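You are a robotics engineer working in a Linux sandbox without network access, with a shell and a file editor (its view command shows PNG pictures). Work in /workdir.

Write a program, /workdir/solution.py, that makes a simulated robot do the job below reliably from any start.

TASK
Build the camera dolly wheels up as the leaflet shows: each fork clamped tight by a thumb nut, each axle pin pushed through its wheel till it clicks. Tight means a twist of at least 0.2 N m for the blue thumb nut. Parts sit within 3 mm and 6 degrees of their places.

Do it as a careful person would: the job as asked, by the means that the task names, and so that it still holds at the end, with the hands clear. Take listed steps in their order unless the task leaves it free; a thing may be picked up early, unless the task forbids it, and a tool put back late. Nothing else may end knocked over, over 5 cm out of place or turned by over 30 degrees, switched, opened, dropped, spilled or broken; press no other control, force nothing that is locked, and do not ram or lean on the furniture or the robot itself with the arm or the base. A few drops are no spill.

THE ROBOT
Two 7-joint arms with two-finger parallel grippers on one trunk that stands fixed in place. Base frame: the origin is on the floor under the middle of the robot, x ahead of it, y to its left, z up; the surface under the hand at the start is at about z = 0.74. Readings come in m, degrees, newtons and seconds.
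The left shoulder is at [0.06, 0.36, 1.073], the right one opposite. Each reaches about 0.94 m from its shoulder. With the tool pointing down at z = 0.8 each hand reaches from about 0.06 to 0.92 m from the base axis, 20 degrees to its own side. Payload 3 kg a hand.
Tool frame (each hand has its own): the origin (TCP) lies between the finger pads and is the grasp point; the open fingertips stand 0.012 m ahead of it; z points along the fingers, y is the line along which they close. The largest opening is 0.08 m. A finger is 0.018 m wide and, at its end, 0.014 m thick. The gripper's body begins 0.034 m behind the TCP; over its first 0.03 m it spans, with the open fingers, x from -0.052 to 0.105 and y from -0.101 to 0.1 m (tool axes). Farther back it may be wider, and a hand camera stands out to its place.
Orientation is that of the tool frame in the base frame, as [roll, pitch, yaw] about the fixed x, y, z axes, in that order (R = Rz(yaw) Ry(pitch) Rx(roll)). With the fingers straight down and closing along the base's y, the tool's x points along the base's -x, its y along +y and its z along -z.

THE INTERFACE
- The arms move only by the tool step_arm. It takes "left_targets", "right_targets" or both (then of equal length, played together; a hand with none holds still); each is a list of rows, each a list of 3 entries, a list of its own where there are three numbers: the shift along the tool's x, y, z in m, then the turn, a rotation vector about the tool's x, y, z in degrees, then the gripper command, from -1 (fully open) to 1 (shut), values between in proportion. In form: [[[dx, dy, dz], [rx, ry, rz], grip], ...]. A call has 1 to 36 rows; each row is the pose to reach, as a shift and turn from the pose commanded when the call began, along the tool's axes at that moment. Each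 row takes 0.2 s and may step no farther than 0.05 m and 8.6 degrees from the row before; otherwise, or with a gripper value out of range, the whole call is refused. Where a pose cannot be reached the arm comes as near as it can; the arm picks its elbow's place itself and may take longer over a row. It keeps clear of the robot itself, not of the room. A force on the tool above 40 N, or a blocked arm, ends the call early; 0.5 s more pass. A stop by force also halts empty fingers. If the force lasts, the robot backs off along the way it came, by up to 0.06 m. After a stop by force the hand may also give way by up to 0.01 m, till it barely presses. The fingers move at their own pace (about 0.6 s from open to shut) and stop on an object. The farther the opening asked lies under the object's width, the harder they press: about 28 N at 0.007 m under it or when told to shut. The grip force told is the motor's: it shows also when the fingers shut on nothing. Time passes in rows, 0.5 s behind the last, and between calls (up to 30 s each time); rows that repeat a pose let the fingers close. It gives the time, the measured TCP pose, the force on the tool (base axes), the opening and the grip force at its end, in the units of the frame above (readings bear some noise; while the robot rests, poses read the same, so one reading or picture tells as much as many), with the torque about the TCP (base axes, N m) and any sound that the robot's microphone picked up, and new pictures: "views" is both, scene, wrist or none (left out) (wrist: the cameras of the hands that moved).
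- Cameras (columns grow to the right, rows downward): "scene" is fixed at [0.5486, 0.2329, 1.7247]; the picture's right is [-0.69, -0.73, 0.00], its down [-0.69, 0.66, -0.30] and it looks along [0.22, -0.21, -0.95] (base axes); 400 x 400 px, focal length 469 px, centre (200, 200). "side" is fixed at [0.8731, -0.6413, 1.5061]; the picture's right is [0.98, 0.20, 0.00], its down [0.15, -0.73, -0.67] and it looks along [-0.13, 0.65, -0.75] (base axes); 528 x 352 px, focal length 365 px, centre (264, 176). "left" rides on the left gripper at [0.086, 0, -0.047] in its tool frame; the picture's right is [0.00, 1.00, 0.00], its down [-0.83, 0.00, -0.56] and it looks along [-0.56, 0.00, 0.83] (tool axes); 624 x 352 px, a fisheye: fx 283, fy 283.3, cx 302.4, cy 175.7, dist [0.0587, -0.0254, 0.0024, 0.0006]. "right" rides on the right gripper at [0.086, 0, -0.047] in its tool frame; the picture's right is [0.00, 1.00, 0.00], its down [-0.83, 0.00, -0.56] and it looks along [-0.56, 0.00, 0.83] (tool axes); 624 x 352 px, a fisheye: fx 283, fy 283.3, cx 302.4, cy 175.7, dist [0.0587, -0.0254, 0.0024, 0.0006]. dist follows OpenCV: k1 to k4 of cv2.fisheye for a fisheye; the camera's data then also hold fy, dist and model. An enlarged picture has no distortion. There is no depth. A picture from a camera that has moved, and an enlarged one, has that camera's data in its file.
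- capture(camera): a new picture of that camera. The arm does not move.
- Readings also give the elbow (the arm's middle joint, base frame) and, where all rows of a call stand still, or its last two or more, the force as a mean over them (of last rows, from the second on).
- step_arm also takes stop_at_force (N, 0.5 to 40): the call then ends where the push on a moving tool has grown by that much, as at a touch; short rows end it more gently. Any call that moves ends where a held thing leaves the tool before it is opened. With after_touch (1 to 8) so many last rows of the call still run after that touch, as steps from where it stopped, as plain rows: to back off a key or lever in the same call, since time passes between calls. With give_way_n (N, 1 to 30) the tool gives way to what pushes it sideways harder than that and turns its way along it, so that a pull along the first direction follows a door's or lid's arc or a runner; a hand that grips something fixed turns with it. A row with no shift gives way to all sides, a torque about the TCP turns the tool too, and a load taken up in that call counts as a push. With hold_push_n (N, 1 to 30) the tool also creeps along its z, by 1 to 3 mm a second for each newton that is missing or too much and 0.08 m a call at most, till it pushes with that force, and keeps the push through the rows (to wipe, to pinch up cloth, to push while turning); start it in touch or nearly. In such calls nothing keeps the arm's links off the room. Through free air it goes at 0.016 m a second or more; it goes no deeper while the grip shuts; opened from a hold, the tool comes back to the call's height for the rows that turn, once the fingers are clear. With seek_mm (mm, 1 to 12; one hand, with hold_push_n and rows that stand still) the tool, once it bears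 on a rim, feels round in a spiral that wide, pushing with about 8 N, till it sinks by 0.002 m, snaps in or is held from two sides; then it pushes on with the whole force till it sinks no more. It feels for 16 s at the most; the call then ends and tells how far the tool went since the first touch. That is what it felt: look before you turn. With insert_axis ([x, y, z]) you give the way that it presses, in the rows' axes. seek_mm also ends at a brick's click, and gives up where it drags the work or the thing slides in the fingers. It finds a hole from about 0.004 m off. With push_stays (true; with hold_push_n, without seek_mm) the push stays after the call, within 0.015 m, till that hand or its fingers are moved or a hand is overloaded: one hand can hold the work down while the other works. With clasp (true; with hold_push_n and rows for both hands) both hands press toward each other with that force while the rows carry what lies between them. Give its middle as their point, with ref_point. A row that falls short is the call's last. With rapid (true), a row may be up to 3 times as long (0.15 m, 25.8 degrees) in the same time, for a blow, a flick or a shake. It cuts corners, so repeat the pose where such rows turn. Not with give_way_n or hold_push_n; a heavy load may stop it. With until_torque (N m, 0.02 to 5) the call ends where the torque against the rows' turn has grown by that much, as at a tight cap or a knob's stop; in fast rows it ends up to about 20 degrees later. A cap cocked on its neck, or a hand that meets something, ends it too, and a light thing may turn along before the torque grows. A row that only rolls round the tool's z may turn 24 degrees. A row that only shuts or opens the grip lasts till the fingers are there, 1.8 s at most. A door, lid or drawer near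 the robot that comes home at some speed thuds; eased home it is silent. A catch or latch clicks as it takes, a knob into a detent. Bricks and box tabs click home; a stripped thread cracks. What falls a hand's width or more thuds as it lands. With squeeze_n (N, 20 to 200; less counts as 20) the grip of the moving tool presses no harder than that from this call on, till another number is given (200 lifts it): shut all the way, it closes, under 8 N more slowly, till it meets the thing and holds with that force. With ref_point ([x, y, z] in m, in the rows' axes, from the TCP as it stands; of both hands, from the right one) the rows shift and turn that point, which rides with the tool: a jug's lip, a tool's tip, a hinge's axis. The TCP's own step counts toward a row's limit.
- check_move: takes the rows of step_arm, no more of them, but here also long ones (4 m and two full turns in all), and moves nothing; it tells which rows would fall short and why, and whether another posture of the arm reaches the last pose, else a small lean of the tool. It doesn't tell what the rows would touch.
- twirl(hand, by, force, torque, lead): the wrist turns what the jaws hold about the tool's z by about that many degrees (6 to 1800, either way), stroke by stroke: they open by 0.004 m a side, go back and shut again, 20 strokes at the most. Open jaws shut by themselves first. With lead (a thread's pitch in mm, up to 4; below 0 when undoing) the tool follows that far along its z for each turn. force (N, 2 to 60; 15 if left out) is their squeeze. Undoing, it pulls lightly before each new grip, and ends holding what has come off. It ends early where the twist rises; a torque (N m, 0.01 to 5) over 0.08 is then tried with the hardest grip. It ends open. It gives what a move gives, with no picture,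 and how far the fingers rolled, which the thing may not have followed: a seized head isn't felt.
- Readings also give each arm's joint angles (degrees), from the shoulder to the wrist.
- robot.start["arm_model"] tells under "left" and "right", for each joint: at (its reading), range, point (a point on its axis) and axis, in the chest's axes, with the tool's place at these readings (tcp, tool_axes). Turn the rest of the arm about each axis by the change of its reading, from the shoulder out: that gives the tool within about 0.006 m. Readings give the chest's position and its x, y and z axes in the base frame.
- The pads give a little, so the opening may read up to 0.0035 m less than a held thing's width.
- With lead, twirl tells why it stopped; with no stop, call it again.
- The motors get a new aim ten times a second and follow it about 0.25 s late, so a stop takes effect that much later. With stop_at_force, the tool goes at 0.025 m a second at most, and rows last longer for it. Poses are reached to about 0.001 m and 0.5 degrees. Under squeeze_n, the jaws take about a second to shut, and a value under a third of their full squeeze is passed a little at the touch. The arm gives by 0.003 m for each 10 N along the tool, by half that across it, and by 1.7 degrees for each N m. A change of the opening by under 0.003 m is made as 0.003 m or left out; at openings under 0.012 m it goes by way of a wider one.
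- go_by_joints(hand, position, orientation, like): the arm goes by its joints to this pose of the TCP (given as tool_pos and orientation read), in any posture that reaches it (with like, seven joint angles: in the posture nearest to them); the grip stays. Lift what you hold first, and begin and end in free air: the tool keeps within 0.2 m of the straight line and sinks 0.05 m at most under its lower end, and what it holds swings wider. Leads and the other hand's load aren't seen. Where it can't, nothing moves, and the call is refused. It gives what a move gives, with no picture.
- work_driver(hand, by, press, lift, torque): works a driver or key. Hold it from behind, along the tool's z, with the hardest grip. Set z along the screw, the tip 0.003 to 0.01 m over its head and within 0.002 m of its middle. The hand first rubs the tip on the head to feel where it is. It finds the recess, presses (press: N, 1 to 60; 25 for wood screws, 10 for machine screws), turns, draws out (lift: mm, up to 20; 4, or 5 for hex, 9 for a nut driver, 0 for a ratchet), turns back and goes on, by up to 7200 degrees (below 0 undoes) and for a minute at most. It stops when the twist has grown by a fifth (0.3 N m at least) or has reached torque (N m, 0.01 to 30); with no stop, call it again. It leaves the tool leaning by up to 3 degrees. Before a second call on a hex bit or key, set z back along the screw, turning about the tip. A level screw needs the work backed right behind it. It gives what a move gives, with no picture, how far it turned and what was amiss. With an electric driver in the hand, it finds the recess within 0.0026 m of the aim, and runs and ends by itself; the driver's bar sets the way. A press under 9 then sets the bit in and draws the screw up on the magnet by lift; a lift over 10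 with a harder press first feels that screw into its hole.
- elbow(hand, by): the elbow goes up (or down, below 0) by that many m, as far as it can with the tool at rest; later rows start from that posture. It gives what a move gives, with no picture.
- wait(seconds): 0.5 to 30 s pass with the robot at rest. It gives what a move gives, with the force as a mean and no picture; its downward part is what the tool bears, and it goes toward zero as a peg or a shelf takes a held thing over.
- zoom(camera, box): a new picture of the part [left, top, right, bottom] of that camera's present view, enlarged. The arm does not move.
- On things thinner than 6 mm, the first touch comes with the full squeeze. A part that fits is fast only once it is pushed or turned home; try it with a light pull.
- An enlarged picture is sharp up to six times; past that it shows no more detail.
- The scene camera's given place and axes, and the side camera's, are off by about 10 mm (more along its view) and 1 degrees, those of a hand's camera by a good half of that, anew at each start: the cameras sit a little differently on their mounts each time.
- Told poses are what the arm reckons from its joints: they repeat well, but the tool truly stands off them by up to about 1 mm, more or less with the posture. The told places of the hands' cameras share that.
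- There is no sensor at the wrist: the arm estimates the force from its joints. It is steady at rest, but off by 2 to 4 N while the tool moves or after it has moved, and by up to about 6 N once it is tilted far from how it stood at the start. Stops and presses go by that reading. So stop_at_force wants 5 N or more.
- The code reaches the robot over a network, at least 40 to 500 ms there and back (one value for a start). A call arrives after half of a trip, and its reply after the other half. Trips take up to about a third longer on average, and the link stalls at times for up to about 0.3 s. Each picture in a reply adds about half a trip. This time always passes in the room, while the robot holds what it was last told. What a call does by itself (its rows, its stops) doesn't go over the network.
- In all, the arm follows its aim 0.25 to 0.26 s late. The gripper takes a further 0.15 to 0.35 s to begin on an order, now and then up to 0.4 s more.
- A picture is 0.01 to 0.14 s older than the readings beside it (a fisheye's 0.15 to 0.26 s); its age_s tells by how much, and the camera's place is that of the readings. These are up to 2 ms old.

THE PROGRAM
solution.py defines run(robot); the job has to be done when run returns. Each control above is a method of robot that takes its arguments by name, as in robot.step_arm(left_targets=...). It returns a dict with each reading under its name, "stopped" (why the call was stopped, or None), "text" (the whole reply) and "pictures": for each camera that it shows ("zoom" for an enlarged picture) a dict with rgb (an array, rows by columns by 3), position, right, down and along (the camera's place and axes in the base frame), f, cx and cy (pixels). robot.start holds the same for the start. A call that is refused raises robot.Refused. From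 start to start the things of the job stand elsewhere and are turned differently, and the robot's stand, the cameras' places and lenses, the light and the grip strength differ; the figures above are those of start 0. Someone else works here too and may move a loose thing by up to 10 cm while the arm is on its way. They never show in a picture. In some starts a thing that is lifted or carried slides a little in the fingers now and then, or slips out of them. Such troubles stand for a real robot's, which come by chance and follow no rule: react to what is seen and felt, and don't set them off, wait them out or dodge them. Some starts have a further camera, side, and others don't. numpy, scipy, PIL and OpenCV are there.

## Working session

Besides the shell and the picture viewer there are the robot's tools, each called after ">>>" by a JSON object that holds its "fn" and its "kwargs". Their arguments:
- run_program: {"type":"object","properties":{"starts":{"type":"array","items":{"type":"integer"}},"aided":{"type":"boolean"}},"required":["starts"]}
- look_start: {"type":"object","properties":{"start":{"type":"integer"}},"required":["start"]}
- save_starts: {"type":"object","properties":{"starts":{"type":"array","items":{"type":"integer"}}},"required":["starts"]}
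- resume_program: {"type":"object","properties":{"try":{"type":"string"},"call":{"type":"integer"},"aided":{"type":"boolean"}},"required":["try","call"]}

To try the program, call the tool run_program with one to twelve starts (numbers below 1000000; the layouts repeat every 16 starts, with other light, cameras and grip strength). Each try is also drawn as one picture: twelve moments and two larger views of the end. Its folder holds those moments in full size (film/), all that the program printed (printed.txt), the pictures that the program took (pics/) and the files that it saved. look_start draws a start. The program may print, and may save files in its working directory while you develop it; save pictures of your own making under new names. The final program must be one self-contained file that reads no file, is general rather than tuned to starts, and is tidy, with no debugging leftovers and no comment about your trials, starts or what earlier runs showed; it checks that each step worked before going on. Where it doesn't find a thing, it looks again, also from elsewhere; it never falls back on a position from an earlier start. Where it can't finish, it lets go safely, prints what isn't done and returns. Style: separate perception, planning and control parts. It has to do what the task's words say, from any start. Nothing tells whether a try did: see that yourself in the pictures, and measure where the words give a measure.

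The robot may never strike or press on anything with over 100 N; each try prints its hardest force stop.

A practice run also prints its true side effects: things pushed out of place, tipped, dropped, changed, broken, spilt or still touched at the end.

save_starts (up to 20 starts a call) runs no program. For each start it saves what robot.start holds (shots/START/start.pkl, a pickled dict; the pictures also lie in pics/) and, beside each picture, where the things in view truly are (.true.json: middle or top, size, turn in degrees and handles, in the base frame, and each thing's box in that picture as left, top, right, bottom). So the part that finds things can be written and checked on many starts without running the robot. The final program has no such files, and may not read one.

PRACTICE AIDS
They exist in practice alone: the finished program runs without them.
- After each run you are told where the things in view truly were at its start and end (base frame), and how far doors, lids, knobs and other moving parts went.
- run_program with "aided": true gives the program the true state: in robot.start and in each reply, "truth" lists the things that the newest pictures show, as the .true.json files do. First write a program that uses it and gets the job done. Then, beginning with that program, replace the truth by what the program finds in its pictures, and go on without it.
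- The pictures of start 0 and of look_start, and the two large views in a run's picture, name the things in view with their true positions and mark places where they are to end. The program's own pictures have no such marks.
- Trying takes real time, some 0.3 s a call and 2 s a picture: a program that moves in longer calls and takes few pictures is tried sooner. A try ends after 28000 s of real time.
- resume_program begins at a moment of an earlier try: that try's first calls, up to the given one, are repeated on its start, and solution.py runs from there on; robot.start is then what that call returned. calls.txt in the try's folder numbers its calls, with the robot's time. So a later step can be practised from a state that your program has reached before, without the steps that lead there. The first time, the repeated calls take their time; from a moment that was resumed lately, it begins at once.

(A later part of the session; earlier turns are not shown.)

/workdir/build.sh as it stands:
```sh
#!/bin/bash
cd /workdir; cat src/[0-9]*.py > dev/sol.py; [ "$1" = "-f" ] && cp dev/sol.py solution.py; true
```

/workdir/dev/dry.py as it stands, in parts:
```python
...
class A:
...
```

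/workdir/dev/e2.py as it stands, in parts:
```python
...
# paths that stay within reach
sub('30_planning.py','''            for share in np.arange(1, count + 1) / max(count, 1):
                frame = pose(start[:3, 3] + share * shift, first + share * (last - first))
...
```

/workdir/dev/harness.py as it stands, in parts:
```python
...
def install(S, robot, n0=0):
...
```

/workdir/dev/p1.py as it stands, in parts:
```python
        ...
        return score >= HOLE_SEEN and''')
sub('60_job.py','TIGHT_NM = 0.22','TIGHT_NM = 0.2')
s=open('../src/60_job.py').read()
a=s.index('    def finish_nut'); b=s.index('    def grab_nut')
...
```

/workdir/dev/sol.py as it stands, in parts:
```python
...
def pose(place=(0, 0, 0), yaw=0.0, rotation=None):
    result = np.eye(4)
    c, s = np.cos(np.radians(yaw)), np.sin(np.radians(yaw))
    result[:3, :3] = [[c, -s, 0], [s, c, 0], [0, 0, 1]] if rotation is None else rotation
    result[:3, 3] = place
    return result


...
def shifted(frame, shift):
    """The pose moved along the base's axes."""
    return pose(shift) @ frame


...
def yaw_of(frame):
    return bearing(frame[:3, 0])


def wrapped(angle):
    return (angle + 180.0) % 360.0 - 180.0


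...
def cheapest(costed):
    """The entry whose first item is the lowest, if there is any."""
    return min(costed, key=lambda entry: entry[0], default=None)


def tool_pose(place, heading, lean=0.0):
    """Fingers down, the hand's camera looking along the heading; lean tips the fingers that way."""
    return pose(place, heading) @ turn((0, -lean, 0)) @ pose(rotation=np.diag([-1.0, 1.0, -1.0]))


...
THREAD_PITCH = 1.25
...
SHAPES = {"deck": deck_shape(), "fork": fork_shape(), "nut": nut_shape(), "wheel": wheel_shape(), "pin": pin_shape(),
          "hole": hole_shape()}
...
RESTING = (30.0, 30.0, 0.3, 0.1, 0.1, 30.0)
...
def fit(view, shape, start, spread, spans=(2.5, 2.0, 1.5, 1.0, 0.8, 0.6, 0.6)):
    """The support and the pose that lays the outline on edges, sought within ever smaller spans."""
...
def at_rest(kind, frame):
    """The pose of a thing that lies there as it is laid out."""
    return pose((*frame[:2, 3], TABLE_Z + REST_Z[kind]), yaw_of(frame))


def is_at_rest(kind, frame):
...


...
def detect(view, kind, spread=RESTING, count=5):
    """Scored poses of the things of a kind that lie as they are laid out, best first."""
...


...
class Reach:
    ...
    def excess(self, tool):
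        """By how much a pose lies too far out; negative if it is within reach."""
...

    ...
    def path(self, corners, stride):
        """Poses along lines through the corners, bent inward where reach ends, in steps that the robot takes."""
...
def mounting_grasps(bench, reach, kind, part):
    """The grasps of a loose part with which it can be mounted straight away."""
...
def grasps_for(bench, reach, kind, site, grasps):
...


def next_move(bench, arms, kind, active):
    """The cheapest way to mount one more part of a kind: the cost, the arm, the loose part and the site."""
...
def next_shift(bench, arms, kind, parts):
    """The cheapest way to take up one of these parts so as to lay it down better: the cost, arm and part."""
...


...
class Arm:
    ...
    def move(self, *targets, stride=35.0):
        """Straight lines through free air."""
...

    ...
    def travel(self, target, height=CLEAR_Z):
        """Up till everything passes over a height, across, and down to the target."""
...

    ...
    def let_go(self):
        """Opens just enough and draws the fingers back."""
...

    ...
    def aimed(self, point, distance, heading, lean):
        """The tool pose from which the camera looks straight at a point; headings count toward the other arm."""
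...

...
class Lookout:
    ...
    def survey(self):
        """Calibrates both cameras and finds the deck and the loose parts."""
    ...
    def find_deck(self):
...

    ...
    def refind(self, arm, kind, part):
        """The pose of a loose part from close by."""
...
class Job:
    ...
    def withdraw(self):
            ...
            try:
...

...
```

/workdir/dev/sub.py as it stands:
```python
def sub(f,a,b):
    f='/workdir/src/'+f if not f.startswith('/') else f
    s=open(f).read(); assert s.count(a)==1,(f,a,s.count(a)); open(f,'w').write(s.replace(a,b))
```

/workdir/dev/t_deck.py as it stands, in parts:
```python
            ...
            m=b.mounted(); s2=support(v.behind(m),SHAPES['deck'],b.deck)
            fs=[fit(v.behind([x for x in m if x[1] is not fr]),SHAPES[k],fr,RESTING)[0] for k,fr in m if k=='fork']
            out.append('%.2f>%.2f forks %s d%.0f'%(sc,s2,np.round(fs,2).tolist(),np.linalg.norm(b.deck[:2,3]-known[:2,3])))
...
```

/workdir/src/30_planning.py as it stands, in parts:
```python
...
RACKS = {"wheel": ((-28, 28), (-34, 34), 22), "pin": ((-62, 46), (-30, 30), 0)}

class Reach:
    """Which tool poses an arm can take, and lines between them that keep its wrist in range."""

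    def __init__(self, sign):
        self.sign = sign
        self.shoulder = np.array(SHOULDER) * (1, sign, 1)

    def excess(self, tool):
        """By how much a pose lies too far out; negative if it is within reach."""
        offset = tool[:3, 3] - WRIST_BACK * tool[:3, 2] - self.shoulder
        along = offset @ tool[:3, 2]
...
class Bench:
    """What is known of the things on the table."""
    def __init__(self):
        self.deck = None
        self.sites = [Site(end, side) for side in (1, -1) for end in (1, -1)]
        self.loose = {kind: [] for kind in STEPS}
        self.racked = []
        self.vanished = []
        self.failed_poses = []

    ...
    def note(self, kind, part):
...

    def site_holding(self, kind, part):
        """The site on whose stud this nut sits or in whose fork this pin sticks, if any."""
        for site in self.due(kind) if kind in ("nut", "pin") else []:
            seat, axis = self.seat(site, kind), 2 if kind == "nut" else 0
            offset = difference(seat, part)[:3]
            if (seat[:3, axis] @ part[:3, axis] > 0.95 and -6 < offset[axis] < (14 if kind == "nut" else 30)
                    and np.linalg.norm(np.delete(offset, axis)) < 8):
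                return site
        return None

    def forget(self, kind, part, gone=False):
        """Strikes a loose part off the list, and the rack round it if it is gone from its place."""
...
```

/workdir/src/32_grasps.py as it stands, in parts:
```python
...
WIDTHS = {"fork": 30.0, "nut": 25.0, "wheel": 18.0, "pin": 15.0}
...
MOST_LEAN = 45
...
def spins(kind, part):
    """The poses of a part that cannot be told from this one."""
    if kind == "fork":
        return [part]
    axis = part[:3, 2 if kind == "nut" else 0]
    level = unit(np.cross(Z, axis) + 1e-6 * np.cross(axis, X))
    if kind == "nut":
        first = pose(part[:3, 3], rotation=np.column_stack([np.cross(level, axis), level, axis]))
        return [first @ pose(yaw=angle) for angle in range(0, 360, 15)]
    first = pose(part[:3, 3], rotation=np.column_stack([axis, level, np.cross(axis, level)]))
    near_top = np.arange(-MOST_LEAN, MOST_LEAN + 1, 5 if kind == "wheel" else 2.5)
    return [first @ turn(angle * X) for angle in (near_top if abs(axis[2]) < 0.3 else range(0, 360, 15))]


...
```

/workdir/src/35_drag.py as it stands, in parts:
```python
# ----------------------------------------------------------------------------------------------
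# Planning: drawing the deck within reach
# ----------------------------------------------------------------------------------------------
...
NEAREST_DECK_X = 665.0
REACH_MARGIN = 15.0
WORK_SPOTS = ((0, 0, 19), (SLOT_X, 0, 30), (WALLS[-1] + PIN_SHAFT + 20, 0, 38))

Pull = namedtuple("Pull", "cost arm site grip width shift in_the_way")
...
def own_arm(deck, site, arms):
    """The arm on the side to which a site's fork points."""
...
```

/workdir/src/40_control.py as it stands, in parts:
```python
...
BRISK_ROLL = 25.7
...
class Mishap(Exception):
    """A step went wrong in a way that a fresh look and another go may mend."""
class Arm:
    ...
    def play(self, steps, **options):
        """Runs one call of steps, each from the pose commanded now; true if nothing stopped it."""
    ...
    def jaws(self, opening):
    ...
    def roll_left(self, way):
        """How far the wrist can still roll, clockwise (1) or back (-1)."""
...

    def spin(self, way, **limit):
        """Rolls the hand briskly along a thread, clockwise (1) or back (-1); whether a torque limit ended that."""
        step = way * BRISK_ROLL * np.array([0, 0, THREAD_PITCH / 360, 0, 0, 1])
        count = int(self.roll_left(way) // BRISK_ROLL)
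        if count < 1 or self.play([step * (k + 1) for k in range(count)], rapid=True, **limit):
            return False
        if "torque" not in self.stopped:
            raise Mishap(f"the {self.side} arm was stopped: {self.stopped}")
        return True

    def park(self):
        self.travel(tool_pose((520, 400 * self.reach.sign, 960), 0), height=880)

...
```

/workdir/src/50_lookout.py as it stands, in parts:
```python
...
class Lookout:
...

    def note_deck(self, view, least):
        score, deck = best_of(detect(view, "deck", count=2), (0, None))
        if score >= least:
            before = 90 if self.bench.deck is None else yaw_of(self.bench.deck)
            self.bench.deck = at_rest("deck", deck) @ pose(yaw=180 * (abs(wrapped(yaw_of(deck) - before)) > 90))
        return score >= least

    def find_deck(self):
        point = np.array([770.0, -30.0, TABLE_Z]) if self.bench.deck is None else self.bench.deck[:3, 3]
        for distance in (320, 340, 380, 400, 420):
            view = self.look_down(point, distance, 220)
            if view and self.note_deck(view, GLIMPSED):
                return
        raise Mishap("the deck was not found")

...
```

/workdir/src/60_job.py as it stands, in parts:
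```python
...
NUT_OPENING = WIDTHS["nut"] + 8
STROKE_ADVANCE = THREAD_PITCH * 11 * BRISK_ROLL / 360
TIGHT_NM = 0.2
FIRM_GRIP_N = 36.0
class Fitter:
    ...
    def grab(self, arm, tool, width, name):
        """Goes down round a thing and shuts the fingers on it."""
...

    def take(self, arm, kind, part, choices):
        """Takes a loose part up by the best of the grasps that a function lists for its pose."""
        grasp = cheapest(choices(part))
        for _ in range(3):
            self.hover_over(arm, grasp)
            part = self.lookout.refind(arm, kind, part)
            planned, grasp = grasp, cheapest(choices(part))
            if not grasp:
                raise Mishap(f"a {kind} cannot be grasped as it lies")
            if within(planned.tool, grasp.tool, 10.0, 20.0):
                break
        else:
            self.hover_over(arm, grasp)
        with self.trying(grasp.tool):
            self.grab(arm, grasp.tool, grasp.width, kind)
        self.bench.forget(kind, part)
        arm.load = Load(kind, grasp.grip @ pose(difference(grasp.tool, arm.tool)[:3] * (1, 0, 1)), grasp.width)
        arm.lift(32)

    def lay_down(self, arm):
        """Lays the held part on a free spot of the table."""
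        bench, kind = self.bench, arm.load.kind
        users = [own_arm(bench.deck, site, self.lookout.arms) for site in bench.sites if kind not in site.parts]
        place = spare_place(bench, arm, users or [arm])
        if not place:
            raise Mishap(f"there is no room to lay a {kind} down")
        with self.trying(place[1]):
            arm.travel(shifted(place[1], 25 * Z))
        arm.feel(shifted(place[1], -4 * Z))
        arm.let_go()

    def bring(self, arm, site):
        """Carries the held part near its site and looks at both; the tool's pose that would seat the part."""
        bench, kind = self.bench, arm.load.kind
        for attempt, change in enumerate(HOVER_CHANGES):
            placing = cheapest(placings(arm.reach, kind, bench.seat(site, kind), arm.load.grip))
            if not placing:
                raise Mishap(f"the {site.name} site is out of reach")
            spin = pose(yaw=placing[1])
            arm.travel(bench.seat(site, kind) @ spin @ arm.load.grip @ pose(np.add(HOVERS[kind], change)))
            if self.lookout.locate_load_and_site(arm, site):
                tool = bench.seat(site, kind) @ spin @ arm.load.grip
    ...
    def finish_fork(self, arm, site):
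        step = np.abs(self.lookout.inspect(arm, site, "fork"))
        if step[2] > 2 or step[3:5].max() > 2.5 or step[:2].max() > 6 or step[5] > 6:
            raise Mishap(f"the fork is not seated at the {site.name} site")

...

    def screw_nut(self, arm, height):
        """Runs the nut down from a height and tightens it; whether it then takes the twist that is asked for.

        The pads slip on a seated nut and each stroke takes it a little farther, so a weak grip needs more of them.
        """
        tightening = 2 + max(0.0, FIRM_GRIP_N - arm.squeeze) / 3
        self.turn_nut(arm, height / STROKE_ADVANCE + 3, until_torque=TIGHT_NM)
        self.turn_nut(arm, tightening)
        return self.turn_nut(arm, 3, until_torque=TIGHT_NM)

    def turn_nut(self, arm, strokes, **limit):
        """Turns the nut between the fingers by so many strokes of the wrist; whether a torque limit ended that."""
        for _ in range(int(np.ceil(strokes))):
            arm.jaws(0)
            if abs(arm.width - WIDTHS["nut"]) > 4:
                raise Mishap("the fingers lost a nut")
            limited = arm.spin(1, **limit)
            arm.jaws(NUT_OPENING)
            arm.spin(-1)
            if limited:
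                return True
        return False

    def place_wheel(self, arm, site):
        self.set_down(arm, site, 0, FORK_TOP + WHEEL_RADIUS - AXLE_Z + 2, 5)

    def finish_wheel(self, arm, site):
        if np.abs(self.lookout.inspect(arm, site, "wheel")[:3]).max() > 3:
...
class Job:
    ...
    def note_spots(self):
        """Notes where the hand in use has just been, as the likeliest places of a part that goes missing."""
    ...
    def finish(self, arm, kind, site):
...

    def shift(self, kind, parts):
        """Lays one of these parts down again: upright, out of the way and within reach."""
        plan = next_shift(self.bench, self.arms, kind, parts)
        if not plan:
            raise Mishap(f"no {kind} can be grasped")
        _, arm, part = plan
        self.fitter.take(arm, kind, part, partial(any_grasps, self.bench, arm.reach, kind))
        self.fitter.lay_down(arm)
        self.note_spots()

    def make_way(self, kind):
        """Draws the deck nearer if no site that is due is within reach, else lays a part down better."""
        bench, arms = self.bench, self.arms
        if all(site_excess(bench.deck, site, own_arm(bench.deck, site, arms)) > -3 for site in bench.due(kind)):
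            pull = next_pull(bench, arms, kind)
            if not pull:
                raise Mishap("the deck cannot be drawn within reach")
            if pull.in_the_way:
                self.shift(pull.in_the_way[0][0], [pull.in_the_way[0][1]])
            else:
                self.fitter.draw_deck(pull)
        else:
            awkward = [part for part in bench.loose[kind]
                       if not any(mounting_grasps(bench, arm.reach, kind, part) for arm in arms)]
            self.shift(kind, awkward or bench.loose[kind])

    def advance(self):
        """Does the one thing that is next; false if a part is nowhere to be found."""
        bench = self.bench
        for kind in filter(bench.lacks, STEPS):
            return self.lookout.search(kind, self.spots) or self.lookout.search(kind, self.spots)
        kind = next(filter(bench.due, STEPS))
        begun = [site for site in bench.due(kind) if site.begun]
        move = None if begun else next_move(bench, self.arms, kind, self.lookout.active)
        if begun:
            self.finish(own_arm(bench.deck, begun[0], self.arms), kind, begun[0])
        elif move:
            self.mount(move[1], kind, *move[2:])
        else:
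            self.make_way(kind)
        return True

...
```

```bash
cd /workdir/dev && cat > p2.py <<'E'
from sub import sub
s=open('../src/50_lookout.py').read()
a=s.index('    def note_deck'); b=s.index('    def find_deck')
s=s[:a]+'''    def note_deck(self, view, least):
        """Notes the deck's pose if the view bears out the deck itself, or the forks on it, well enough."""
        bench = self.bench
        before = 90 if bench.deck is None else yaw_of(bench.deck)
        for score, deck in detect(view, "deck", count=2):
            deck = at_rest("deck", deck) @ pose(yaw=180 * (abs(wrapped(yaw_of(deck) - before)) > 90))
            forks = [fit(view, SHAPES["fork"], deck @ site.offset, RESTING)[0] for site in bench.sites if site.parts]
            if max(score, np.mean(forks or 0)) >= least:
                bench.deck = deck
                return True
        return False

'''+s[b:]
open('../src/50_lookout.py','w').write(s)

s=open('../src/40_control.py').read()
a=s.index('    def spin'); b=s.index('    def park')
s=s[:a]+'''    def spin(self, way, **limit):
        """Rolls the hand briskly along a thread, clockwise (1) or back (-1), as far as it goes; the angle."""
        step = way * BRISK_ROLL * np.array([0, 0, THREAD_PITCH / 360, 0, 0, 1])
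        count, before = int(self.roll_left(way) // BRISK_ROLL), self.wrist
        if count > 0 and not self.play([step * (k + 1) for k in range(count)], rapid=True, **limit):
            if "torque" not in self.stopped:
                raise Mishap(f"the {self.side} arm was stopped: {self.stopped}")
        return abs(self.wrist - before)

'''+s[b:]
open('../src/40_control.py','w').write(s)

s=open('../src/60_job.py').read()
a=s.index('    def screw_nut'); b=s.index('    def place_wheel')
s=s[:a]+'''    def screw_nut(self, arm, height):
        """Runs the nut down from a height and tightens it; whether it then withstands the twist that is asked for.

        The pads slip on a seated nut and each stroke takes it a little farther, so a weak grip needs more of them.
        The torque reading is noisy, so only two strokes in a row that end at their very start count as proof.
        """
        strokes = (height + 1) / STROKE_ADVANCE + 2 + max(0.0, FIRM_GRIP_N - arm.squeeze) / 3
        for _ in range(int(np.ceil(strokes))):
            self.turn_nut(arm)
        withstood = 0
        for _ in range(6):
            withstood = withstood + 1 if self.turn_nut(arm, until_torque=TIGHT_NM) < BRISK_ROLL else 0
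            if withstood == 2:
                return True
        return False

    def turn_nut(self, arm, **limit):
        """One stroke of the wrist with the nut between the fingers, and back with them open; its angle."""
        arm.jaws(0)
        if abs(arm.width - WIDTHS["nut"]) > 4:
            raise Mishap("the fingers lost a nut")
        angle = arm.spin(1, **limit)
        arm.jaws(NUT_OPENING)
        arm.spin(-1)
        return angle

'''+s[b:]
open('../src/60_job.py','w').write(s)
sub('60_job.py','THREAD_PITCH * 11 * BRISK_ROLL','THREAD_PITCH * 10 * BRISK_ROLL')
sub('60_job.py','step[:2].max() > 6 or step[5] > 6','step[:2].max() > 12 or step[5] > 8')
sub('32_grasps.py','np.arange(-MOST_LEAN, MOST_LEAN + 1, 5 if kind == "wheel" else 2.5)','np.arange(-MOST_LEAN, MOST_LEAN + 1, 2.5)')
E
python3 p2.py; cd ..; ./build.sh; cd dev; sed -i 's/fit(v.behind(\[x for x in m if x\[1\] is not fr\]),/fit(v,/' t_deck.py; python3 t_deck.py 033_start40 033_start39 028_start34 028_start37 028_start38 | cut -c1-110 | awk 'NR%2'; grep -h "until_torque" ../runs/033_start4[12]/log.txt | grep "row [12] " | cut -c1-150
```

```text
40 9 0.64>0.64 forks [] d0 | 0.15>0.15 forks [] d208
40 46 0.32>0.51 forks [0.47, 0.41, 0.49, 0.5] d4 | 0.14>0.15 forks [0.06, 0.07, 0.12, 0.09] d174
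40 48 0.26>0.44 forks [0.5, 0.38, 0.58, 0.44] d4
40 50 0.26>0.39 forks [0.22, 0.34, 0.22, 0.42] d4
40 52 0.34>0.51 forks [0.5, 0.54, 0.53, 0.42] d0
40 66 0.30>0.51 forks [0.36, 0.42, 0.39, 0.43] d3
40 68 0.33>0.54 forks [0.42, 0.55, 0.34, 0.58] d0
40 72 0.30>0.47 forks [0.47, 0.36, 0.53, 0.49] d2 | 0.15>0.22 forks [0.16, 0.0, 0.07, 0.06] d201
39 9 0.68>0.66 forks [] d0 | 0.35>0.35 forks [] d100
39 24 0.41>0.44 forks [0.56, 0.7] d0 | 0.17>0.16 forks [0.12, 0.15] d100
39 58 0.42>0.74 forks [0.57, 0.43, 0.66, 0.49] d0 | 0.15>0.09 forks [0.15, 0.12, 0.15, 0.05] d113
39 71 0.37>0.68 forks [0.46, 0.52, 0.61, 0.55] d0
39 73 0.43>0.69 forks [0.55, 0.43, 0.63, 0.5] d0 | 0.18>0.19 forks [0.13, 0.08, 0.09, 0.1] d98
39 75 0.42>0.73 forks [0.48, 0.44, 0.67, 0.48] d0 | 0.16>0.16 forks [0.11, 0.05, 0.07, 0.08] d204
39 77 0.41>0.64 forks [0.53, 0.51, 0.62, 0.53] d0 | 0.14>0.13 forks [0.11, 0.09, 0.1, 0.1] d126
39 79 0.26>0.27 forks [0.56, 0.55, 0.53, 0.54] d2 | 0.14>0.18 forks [0.22, 0.09, 0.14, 0.05] d116
39 81 0.24>0.33 forks [0.37, 0.49, 0.43, 0.55] d2 | 0.16>0.23 forks [0.1, 0.08, 0.09, 0.14] d170
39 83 0.43>0.68 forks [0.54, 0.45, 0.64, 0.5] d0 | 0.15>0.15 forks [0.1, 0.18, 0.13, 0.09] d202
39 85 0.40>0.70 forks [0.46, 0.42, 0.67, 0.47] d0 | 0.14>0.10 forks [0.22, 0.08, 0.16, 0.08] d118
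39 87 0.40>0.63 forks [0.58, 0.49, 0.65, 0.52] d0 | 0.14>0.15 forks [0.14, 0.11, 0.24, 0.08] d127
39 89 0.41>0.66 forks [0.55, 0.56, 0.62, 0.54] d0 | 0.14>0.19 forks [0.2, 0.08, 0.16, 0.08] d116
34 37 0.66>0.70 forks [0.73, 0.73] d0 | 0.24>0.27 forks [0.19, 0.12] d100
34 52 0.32>0.41 forks [0.24, 0.73, 0.67, 0.71] d35 | 0.19>0.22 forks [0.15, 0.06, 0.11, 0.0] d348
34 77 0.44>0.75 forks [0.48, 0.66, 0.61, 0.59] d0
37 22 0.63>0.68 forks [0.7, 0.57] d0 | 0.27>0.29 forks [0.05, 0.12] d100
37 77 0.46>0.79 forks [0.47, 0.6, 0.47, 0.65] d0
38 21 0.67>0.70 forks [0.71, 0.65] d0 | 0.17>0.17 forks [0.15, 0.07] d222
38 44 0.31>0.39 forks [0.56, 0.13, 0.43, 0.47] d2 | 0.16>0.19 forks [0.08, 0.05, 0.23, 0.04] d206
 520.9 #211     r 10 rapid=True until_torque=0.2 [638.3 -66.8 773.4] hd-159/1 F [ 0.2 -0.1  1.2] Tz 0.05 w24.8/25 j7 -149.8 stopped in row 2 (right ha
 709.6 #298     r 10 rapid=True until_torque=0.2 [758.7 -76.3 774.7] hd-159/0 F [-0.9  1.4  0.9] Tz 0.03 w24.8/25 j7 -163.6 stopped in row 2 (right ha
 930.2 #396     l 10 rapid=True until_torque=0.2 [649.8  36.4 773.5] hd32/0 F [-2.  -3.3  0.6] Tz 0.13 w25.4/25 j7 58.9 stopped in row 2 (left hand): 
1168.0 #496     l 10 rapid=True until_torque=0.2 [747.   19.8 774. ] hd46/0 F [-0.3  1.8 -1. ] Tz -0.05 w25.1/25 j7 66.9 stopped in row 2 (left hand):
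 569.4 #224     r 9 rapid=True until_torque=0.2 [ 657.  -157.3  774.2] hd173/0 F [-1.3 -1.5  1.9] Tz -0.05 w25.0/38 j7 -136.4 stopped in row 2 (right 
```

```bash
cd /workdir/dev && cat > p3.py <<'E'
from sub import sub
sub('60_job.py','''    def take(self, arm, kind, part, choices):
        """Takes a loose part up by the best of the grasps that a function lists for its pose."""
''','''    def seize(self, arm, kind, part, choices):
        """Grips a loose part by the best of the grasps that a function lists for its pose; the pose and the grasp."""
''')
sub('60_job.py','''            self.grab(arm, grasp.tool, grasp.width, kind)
        self.bench.forget(kind, part)
''','''            self.grab(arm, grasp.tool, grasp.width, kind)
        return part, grasp

    def take(self, arm, kind, part, choices):
        part, grasp = self.seize(arm, kind, part, choices)
        self.bench.forget(kind, part)
''')
sub('60_job.py','''        arm.let_go()
        self.lookout.find_deck()

''','''        arm.let_go()
        self.lookout.find_deck()

    def draw_rack(self, arm, pin):
        """Pulls a rack a little nearer by a pin that lies in its notch."""
        pin, _ = self.seize(arm, "pin", pin, partial(mounting_grasps, self.bench, arm.reach, "pin"))
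        shift = -RACK_PULL * np.sign(pin[0, 1]) * pin[:3, 1]
        self.bench.note_rack_pull(pin, shift)
        arm.move(shifted(arm.tool, shift), stride=5.0)
        arm.let_go()

''')
s=open('../src/60_job.py').read()
a=s.index('    def shift'); b=s.index('    def advance')
s=s[:a]+'''    def shift(self, kind, parts):
        """Lays one of these parts down again, upright and within reach, or else draws its rack nearer."""
        plan = next_shift(self.bench, self.arms, kind, parts)
        if plan:
            _, arm, part = plan
            self.fitter.take(arm, kind, part, partial(any_grasps, self.bench, arm.reach, kind))
            self.fitter.lay_down(arm)
            self.note_spots()
            return
        plan = next_rack_pull(self.bench, self.arms, kind, parts)
        if not plan:
            raise Mishap(f"no {kind} can be grasped")
        self.fitter.draw_rack(*plan[1:])

'''+s[s.index('    def make_way'):]
open('../src/60_job.py','w').write(s)
sub('30_planning.py','''        self.racked = []
''','''        self.racked = []
        self.pulled_pins = []
''')
sub('30_planning.py','''    def site_holding(self''','''    def note_rack_pull(self, pin, shift):
        """Moves all that lies in this pin's rack."""
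        self.pulled_pins.append(pin)
        for part in [part for _, part in self.racked if share_rack(pin, part)]:
            part[:3, 3] += shift

    def site_holding(self''')
sub('30_planning.py','''

class Reach:''','''RACK_LENGTH = 140.0


def share_rack(first, second):
    return np.linalg.norm(first[:3, 3] - second[:3, 3]) < RACK_LENGTH


class Reach:''')
sub('35_drag.py','# Planning: drawing the deck within reach','# Planning: drawing the deck or a rack within reach')
sub('35_drag.py','''REACH_MARGIN = 15.0
''','''REACH_MARGIN = 15.0
RACK_PULL = 30.0
''')
s=open('../src/35_drag.py').read().rstrip('\n')
s+='''


def next_rack_pull(bench, arms, kind, parts):
    """The cheapest way to draw the rack of one of these parts nearer, once only: the cost, the arm and a pin."""
    stuck = [part for part in parts if kind in RACKS and is_at_rest(kind, part)
             and not any(share_rack(part, pin) for pin in bench.pulled_pins)]
    pins = [pin for pin in bench.loose["pin"] if is_at_rest("pin", pin) and any(map(partial(share_rack, pin), stuck))]
    return cheapest((grasp.cost, arm, pin) for arm, pin in itertools.product(arms, pins)
                    for grasp in mounting_grasps(bench, arm.reach, "pin", pin))


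'''
open('../src/35_drag.py','w').write(s)
E
python3 p3.py; cd ..; ./build.sh; awk 'length>120' src/*.py; cd dev; cat > t_syn.py <<'E'
from dry import *
rng=np.random.default_rng(0); arms=[A('left'),A('right')]
res=[]
for it in range(int(sys.argv[1])):
    sign=1 if it%3 else -1
    c=np.array([rng.uniform(890,935),rng.uniform(160,280) if sign>0 else rng.uniform(-340,-215),0]); yaw=rng.uniform(-38,38)
    R=pose(c,yaw); b=Bench(); b.deck=pose((690,-30,740),90)
    for s in b.sites: s.parts=['fork','nut']
    for y in(-25,25): b.note('wheel',R@pose((0,y,771),90))
    for x in(-68,-110): b.note('pin',R@pose((x,-3*sign,755.5),90*sign))
    arm=arms[sign<0]
    def ok(): return ''.join(str(int(any(grasps_for(b,arm.reach,k,s,mounting_grasps(b,arm.reach,k,p)) for s in b.sites))) for k in('wheel','pin') for p in b.loose[k])
    first=ok(); second=''
    if '0' in first:
        k='wheel' if '0' in first[:2] else 'pin'
        bad=[p for p in b.loose[k] if not mounting_grasps(b,arm.reach,k,p)]
        sh=next_shift(b,arms,k,bad)
        plan=next_rack_pull(b,arms,k,bad)
        if plan:
            pin=plan[2]; b.note_rack_pull(pin,-RACK_PULL*np.sign(pin[0,1])*pin[:3,1]); second=ok()
        print(c.round(),round(yaw),first,second,'SHIFT' if sh else '')
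    res.append((first,second))
print(sum('0' in f for f,s in res),sum('0' in f and s!='1111' for f,s in res),len(res))
E
time python3 t_syn.py 120
```

```text
[ 919. -306.    0.] -35 1101 1111 SHIFT
[ 932. -238.    0.] -38 1000  
[929. 164.   0.] 17 0100  
[918. 206.   0.] 38 0100  
[ 934. -254.    0.] 11 1101 1111 
[921. 207.   0.] -28 1001 1111 
[926. 188.   0.] -34 1001 1111 
[909. 234.   0.] 38 0101 1111 
[933. 215.   0.] 20 0101 1111 
[932. 174.   0.] 17 0100  
[ 932. -219.    0.] -37 1000  
[929. 278.   0.] 35 0101 1111 
[ 927. -280.    0.] -20 1101 1111 SHIFT
[914. 213.   0.] 33 0101 1101 
[924. 222.   0.] 33 0100  
[ 893. -235.    0.] -33 1110 1110 SHIFT
[905. 212.   0.] 35 0101 1111 
[ 930. -312.    0.] -29 1101 1111 SHIFT
[926. 227.   0.] -16 1101 1111 
[933. 204.   0.] 4 1101 1111 
[ 908. -226.    0.] -35 1001 1110 
[927. 210.   0.] 25 0101 1101 
[932. 175.   0.] 28 0100  
[904. 192.   0.] 28 1101 1111 SHIFT
[930. 221.   0.] -12 1101 1111 
[ 935. -301.    0.] -24 1001 1111 
[930. 257.   0.] 13 1101 1111 SHIFT
[933. 271.   0.] 19 1101 1111 SHIFT
[ 929. -309.    0.] -27 1101 1111 SHIFT
[914. 171.   0.] 37 0100  
[916. 161.   0.] 21 0101 1101 
[ 934. -266.    0.] -14 1101 1111 
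[916. 232.   0.] 35 0101 1101 
[923. 171.   0.] -8 1101 1111 
[ 929. -281.    0.] 31 0101 1111 
[924. 270.   0.] -28 1001 1111 
[893. 168.   0.] 28 1101 1110 SHIFT
[920. 198.   0.] 16 1101 1111 SHIFT
[926. 219.   0.] 37 0100  
[919. 270.   0.] -33 1001 1111 
[928. 206.   0.] -13 1101 1111 
[ 935. -242.    0.] -1 1101 1111 
[922. 255.   0.] 23 1101 1111 SHIFT
[ 905. -240.    0.] -21 1101 1111 SHIFT
[ 923. -234.    0.] -27 1001 1100 
[922. 259.   0.] 37 0101 1111 
[928. 211.   0.] 36 0100  
[ 934. -277.    0.] 19 0101 1111 
[931. 217.   0.] 28 0100  
[922. 195.   0.] 20 0101 1101 
[ 932. -254.    0.] 25 0101 1111 
[930. 230.   0.] -35 1001 1111 
[922. 228.   0.] 25 0101 1111 
[ 914. -238.    0.] 38 0101 1111 
[924. 213.   0.] 7 1101 1111 
[932. 184.   0.] 1 1101 1111 
[926. 227.   0.] -21 1001 1111 
[915. 161.   0.] 16 0101 1111 
[931. 201.   0.] -20 1001 1111 
59 20 120
real	1m3.284s
user	0m59.221s
sys	0m3.605s
```

```bash
cd /workdir/dev && cat > p4.py <<'E'
from sub import sub
s=open('../src/60_job.py').read()
a=s.index('    def shift'); b=s.index('    def make_way')
s=s[:a]+'''    def shift(self, kind, parts):
        """Lays one of these parts down again: upright, out of the way and within reach."""
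        plan = next_shift(self.bench, self.arms, kind, parts)
        if not plan:
            raise Mishap(f"no {kind} can be grasped")
        _, arm, part = plan
        self.fitter.take(arm, kind, part, partial(any_grasps, self.bench, arm.reach, kind))
        self.fitter.lay_down(arm)
        self.note_spots()

'''+s[b:]
open('../src/60_job.py','w').write(s)
sub('60_job.py','''        move = None if begun else next_move(bench, self.arms, kind, self.lookout.active)
        if begun:
            self.finish(own_arm(bench.deck, begun[0], self.arms), kind, begun[0])
        elif move:
''','''        if begun:
            self.finish(own_arm(bench.deck, begun[0], self.arms), kind, begun[0])
        elif pull := next_rack_pull(bench, self.arms, kind):
            self.fitter.draw_rack(*pull[1:])
        elif move := next_move(bench, self.arms, kind, self.lookout.active):
''')
s=open('../src/35_drag.py').read()
s=s[:s.index('def next_rack_pull')]+'''def stands_too_far(bench, arms, kind, part):
    """Whether a part stands in a rack that has not been pulled yet, too far out for any grasp."""
    return (kind in RACKS and is_at_rest(kind, part) and not any(share_rack(part, pin) for pin in bench.pulled_pins)
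            and all(arm.reach.excess(tool_pose(part[:3, 3], 0)) > 0 for arm in arms)
            and not any(mounting_grasps(bench, arm.reach, kind, part) for arm in arms))


def next_rack_pull(bench, arms, kind):
    """The cheapest way to draw a rack nearer whose parts stand too far out: the cost, the arm and a pin in it."""
    far = [part for part in bench.loose[kind] if stands_too_far(bench, arms, kind, part)]
    pins = [pin for pin in bench.loose["pin"] if is_at_rest("pin", pin) and any(share_rack(pin, part) for part in far)]
    return cheapest((grasp.cost, arm, pin) for arm, pin in itertools.product(arms, pins)
                    for grasp in mounting_grasps(bench, arm.reach, "pin", pin))


'''
open('../src/35_drag.py','w').write(s)
E
python3 p4.py; cd ..; ./build.sh; awk 'length>120' src/*.py; cd dev; cat > t_syn.py <<'E'
from dry import *
rng=np.random.default_rng(0); arms=[A('left'),A('right')]
res=[]
for it in range(int(sys.argv[1])):
    sign=1 if it%3 else -1
    c=np.array([rng.uniform(880,925),rng.uniform(160,280) if sign>0 else rng.uniform(-340,-215),0]); yaw=rng.uniform(-36,36)
    R=pose(c,yaw); b=Bench(); b.deck=pose((690,-30,740),90)
    for s in b.sites: s.parts=['fork','nut']
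    for y in(-25,25): b.note('wheel',R@pose((0,y,771),90))
    for x in(-68,-110): b.note('pin',R@pose((x,14*sign,755.5),90*sign))
    arm=arms[sign<0]; out=''
    for k in('wheel','pin'):
        for _ in range(2):
            plan=next_rack_pull(b,arms,k)
            if plan:
                pin=plan[2]; b.note_rack_pull(pin,-RACK_PULL*np.sign(pin[0,1])*pin[:3,1]); out+='P'
            m=next_move(b,arms,k,arm)
            if m: b.forget(k,m[2]); out+='1'
            else: out+='0'
    if out!='1111': print(c.round(),round(yaw),out)
    res.append(out)
print(sum('P' in f for f in res),sum('0' in f for f in res),len(res))
E
time python3 t_syn.py 150
```

```text
[ 909. -306.    0.] -33 1100
[881. 258.   0.] 30 1100
[907. 248.   0.] 3 1100
[ 922. -238.    0.] -36 P1000
[919. 164.   0.] 17 P1100
[888. 264.   0.] 3 1100
[ 893. -287.    0.] -34 1100
[886. 240.   0.] 11 1100
[908. 206.   0.] 36 P1100
[ 924. -254.    0.] 11 1100
[911. 207.   0.] -26 1100
[912. 223.   0.] -14 1100
[ 902. -229.    0.] 31 1100
[896. 229.   0.] -13 1100
[907. 201.   0.] -8 1100
[ 920. -312.    0.] 9 1100
[884. 260.   0.] 21 1100
[891. 265.   0.] -32 1100
[ 895. -321.    0.] -4 1100
[916. 188.   0.] -32 P1100
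[898. 184.   0.] -29 1100
[ 906. -303.    0.] 12 1100
[889. 273.   0.] -10 1100
[885. 235.   0.] 31 1100
[ 900. -221.    0.] 0 1100
[899. 234.   0.] 36 1100
[923. 215.   0.] 19 1100
[ 902. -274.    0.] 21 1100
[899. 248.   0.] 15 1100
[922. 174.   0.] 16 P1100
[ 922. -219.    0.] -35 P1000
[919. 278.   0.] 33 P1100
[887. 277.   0.] 28 1100
[ 917. -280.    0.] -19 1100
[916. 271.   0.] -17 1100
[904. 213.   0.] 31 1100
[ 882. -248.    0.] 8 1100
[881. 246.   0.] -35 1100
[914. 222.   0.] 31 P1100
[ 883. -235.    0.] -31 1100
[895. 212.   0.] 34 1100
[905. 191.   0.] -19 1100
[ 920. -312.    0.] -27 1100
[893. 230.   0.] 4 1100
[916. 227.   0.] -15 1100
[ 899. -238.    0.] 9 1100
[923. 204.   0.] 4 1100
[907. 262.   0.] -26 1100
[ 898. -226.    0.] -33 1100
[917. 210.   0.] 24 P1100
[880. 204.   0.] -30 1100
[ 909. -306.    0.] 15 1100
[922. 175.   0.] 26 P1100
[883. 206.   0.] -5 1100
[ 902. -218.    0.] 20 1100
[894. 192.   0.] 26 1100
[920. 221.   0.] -11 1100
[ 925. -301.    0.] -23 1100
[920. 257.   0.] 12 1100
[923. 271.   0.] 18 1100
[ 919. -309.    0.] -26 1100
[910. 246.   0.] -24 1100
[898. 269.   0.] 4 1100
[ 906. -316.    0.] 2 1100
[904. 171.   0.] 35 P1000
[906. 161.   0.] 20 11P00
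[ 924. -266.    0.] -13 1100
[888. 241.   0.] -22 1100
[906. 232.   0.] 33 P1100
[ 883. -278.    0.] 18 1100
[888. 207.   0.] -31 1100
[913. 171.   0.] -8 1100
[ 919. -281.    0.] 30 11P00
[914. 270.   0.] -27 1100
[883. 168.   0.] 27 1100
[ 909. -278.    0.] -24 1100
[910. 198.   0.] 15 1100
[901. 221.   0.] 21 1100
[ 884. -268.    0.] -22 1100
[916. 219.   0.] 35 P1100
[888. 276.   0.] 22 1100
[ 902. -238.    0.] 7 1100
[909. 270.   0.] -31 1100
[918. 206.   0.] -13 1100
[ 925. -242.    0.] -1 1100
[899. 265.   0.] -30 1100
[912. 255.   0.] 22 1100
[ 895. -240.    0.] -20 1100
[896. 210.   0.] 3 1100
[885. 209.   0.] -36 1100
[ 913. -234.    0.] -26 11P00
[912. 259.   0.] 35 P1100
[918. 211.   0.] 35 P1000
[ 924. -277.    0.] 18 1100
[921. 217.   0.] 26 P1100
[912. 195.   0.] 19 1100
[ 906. -328.    0.] -8 1100
[883. 217.   0.] -5 1100
[899. 230.   0.] -27 1100
[ 922. -254.    0.] 23 11P00
[920. 230.   0.] -33 P1100
[912. 228.   0.] 23 1100
[ 904. -238.    0.] 36 1100
[896. 181.   0.] -8 1100
[914. 213.   0.] 6 1100
[ 886. -249.    0.] -16 1100
[889. 264.   0.] 5 1100
[902. 268.   0.] -30 1100
[ 911. -299.    0.] -23 1100
[910. 204.   0.] -12 1100
[922. 184.   0.] 1 11P00
[ 881. -320.    0.] 28 1100
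[916. 227.   0.] -20 1100
[905. 161.   0.] 15 11P00
[ 912. -259.    0.] 8 1100
[883. 190.   0.] 5 1100
[898. 279.   0.] 31 1100
[ 887. -266.    0.] 14 1100
[886. 198.   0.] 16 1100
[921. 201.   0.] -19 11P00
[ 917. -267.    0.] -2 1100
[892. 169.   0.] -35 1100
[906. 183.   0.] 34 P1100
[ 885. -283.    0.] -8 1100
[890. 250.   0.] 10 1100
[913. 170.   0.] -11 1100
[ 903. -287.    0.] -33 1100
[889. 273.   0.] -24 1100
[918. 259.   0.] -8 1100
[ 901. -237.    0.] 13 1100
[918. 251.   0.] 14 1100
[921. 259.   0.] -23 11P00
[ 914. -329.    0.] -5 1100
[898. 184.   0.] 32 P1100
[884. 161.   0.] -13 1100
[ 925. -307.    0.] 24 11P00
[888. 230.   0.] 33 1100
[912. 278.   0.] 5 1100
[ 924. -235.    0.] 20 11P00
[920. 236.   0.] -10 1100
[904. 187.   0.] 20 1100
[ 888. -268.    0.] 3 1100
[910. 251.   0.] -28 1100
[908. 210.   0.] 8 1100
[ 911. -267.    0.] 17 1100
[903. 216.   0.] -15 1100
[890. 243.   0.] 14 1100
[ 889. -219.    0.] 12 1100
[904. 261.   0.] -1 1100
[901. 191.   0.] -25 1100
29 150 150
real	1m32.235s
user	1m28.776s
sys	0m3.373s
```

```bash
cd /workdir/dev && sed -i "s/if m: b.forget(k,m\[2\]); out+='1'/if m: b.forget(k,m[2]); m[3].parts.append(k); out+='1'/; s/if out!='1111'/if '0' in out/" t_syn.py && time python3 t_syn.py 150
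```

```text
[ 922. -238.    0.] -36 P1010
[919. 164.   0.] 17 P1100
[908. 206.   0.] 36 P1100
[ 922. -219.    0.] -35 P1010
[ 883. -235.    0.] -31 1100
[ 898. -226.    0.] -33 1100
[922. 175.   0.] 26 P1100
[904. 171.   0.] 35 P1010
[906. 161.   0.] 20 1100
[883. 168.   0.] 27 1100
[916. 219.   0.] 35 P1110
[ 913. -234.    0.] -26 11P00
[918. 211.   0.] 35 P1010
[906. 183.   0.] 34 P1100
[898. 184.   0.] 32 P1100
28 15 150
real	1m26.152s
user	1m21.814s
sys	0m3.919s
```

```bash
cd /workdir/dev && sed -i "s/    arm=arms\[sign<0\]; out=''/    arm=arms[sign<0]; out=''; b.things=lambda without=None,b=b:[('deck',pose((0,0,0)))]+[(k,p) for k in STEPS for p in b.loose[k] if p is not without]/" t_syn.py && time python3 t_syn.py 150
```

```text
[ 922. -238.    0.] -36 P1010
[ 922. -219.    0.] -35 P1010
[904. 171.   0.] 35 P1010
[918. 211.   0.] 35 P1010
26 4 150
real	1m16.624s
user	1m14.861s
sys	0m1.224s
```

```bash
cd /workdir && cat > dev/exp10.py <<'E'
import sys,pickle,re,traceback; sys.path.insert(0,'/workdir/dev')
import numpy as np, harness, sol as S
from sol import *
def run(robot):
    r,done=harness.install(S,robot); L=S.L
    try:
        job=Job(r); job.lookout.survey(); b=job.bench; F=job.fitter
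        def take(arm,kind,part):
            F.take(arm,kind,part,partial(mounting_grasps,b,arm.reach,kind)); arm.travel(shifted(arm.tool,(-60,0,30)))
            L('held',arm.width); F.lay_down(arm)
        left,right=job.arms
        far=max((w for w in b.loose['wheel'] if w[1,3]>0),key=lambda w:np.linalg.norm(w[:3,3]-left.reach.shoulder))
        L('far',far[:3,3],stands_too_far(b,job.arms,'wheel',far))
        if not stands_too_far(b,job.arms,'wheel',far): take(left,'wheel',far)
        for arm in job.arms:
            pins=[p for p in b.loose['pin'] if p[1,3]*arm.reach.sign>0]
            pin=cheapest((g.cost,p) for p in pins for g in mounting_grasps(b,arm.reach,'pin',p))[1]
            F.draw_rack(arm,pin)
            for kind in('wheel','pin'):
                for p in [p for p in b.loose[kind] if p[1,3]*arm.reach.sign>0]:
                    arm.travel(arm.aimed(p[:3,3],170,0,10)); job.lookout.refind(arm,kind,p)
        job.withdraw()
    except Exception: L(traceback.format_exc()); raise
    finally: done()
E
cat > solution.py <<'E'
import sys; sys.path.insert(0,'/workdir/dev')
from exp10 import run
E
```

```text
(no output)
```

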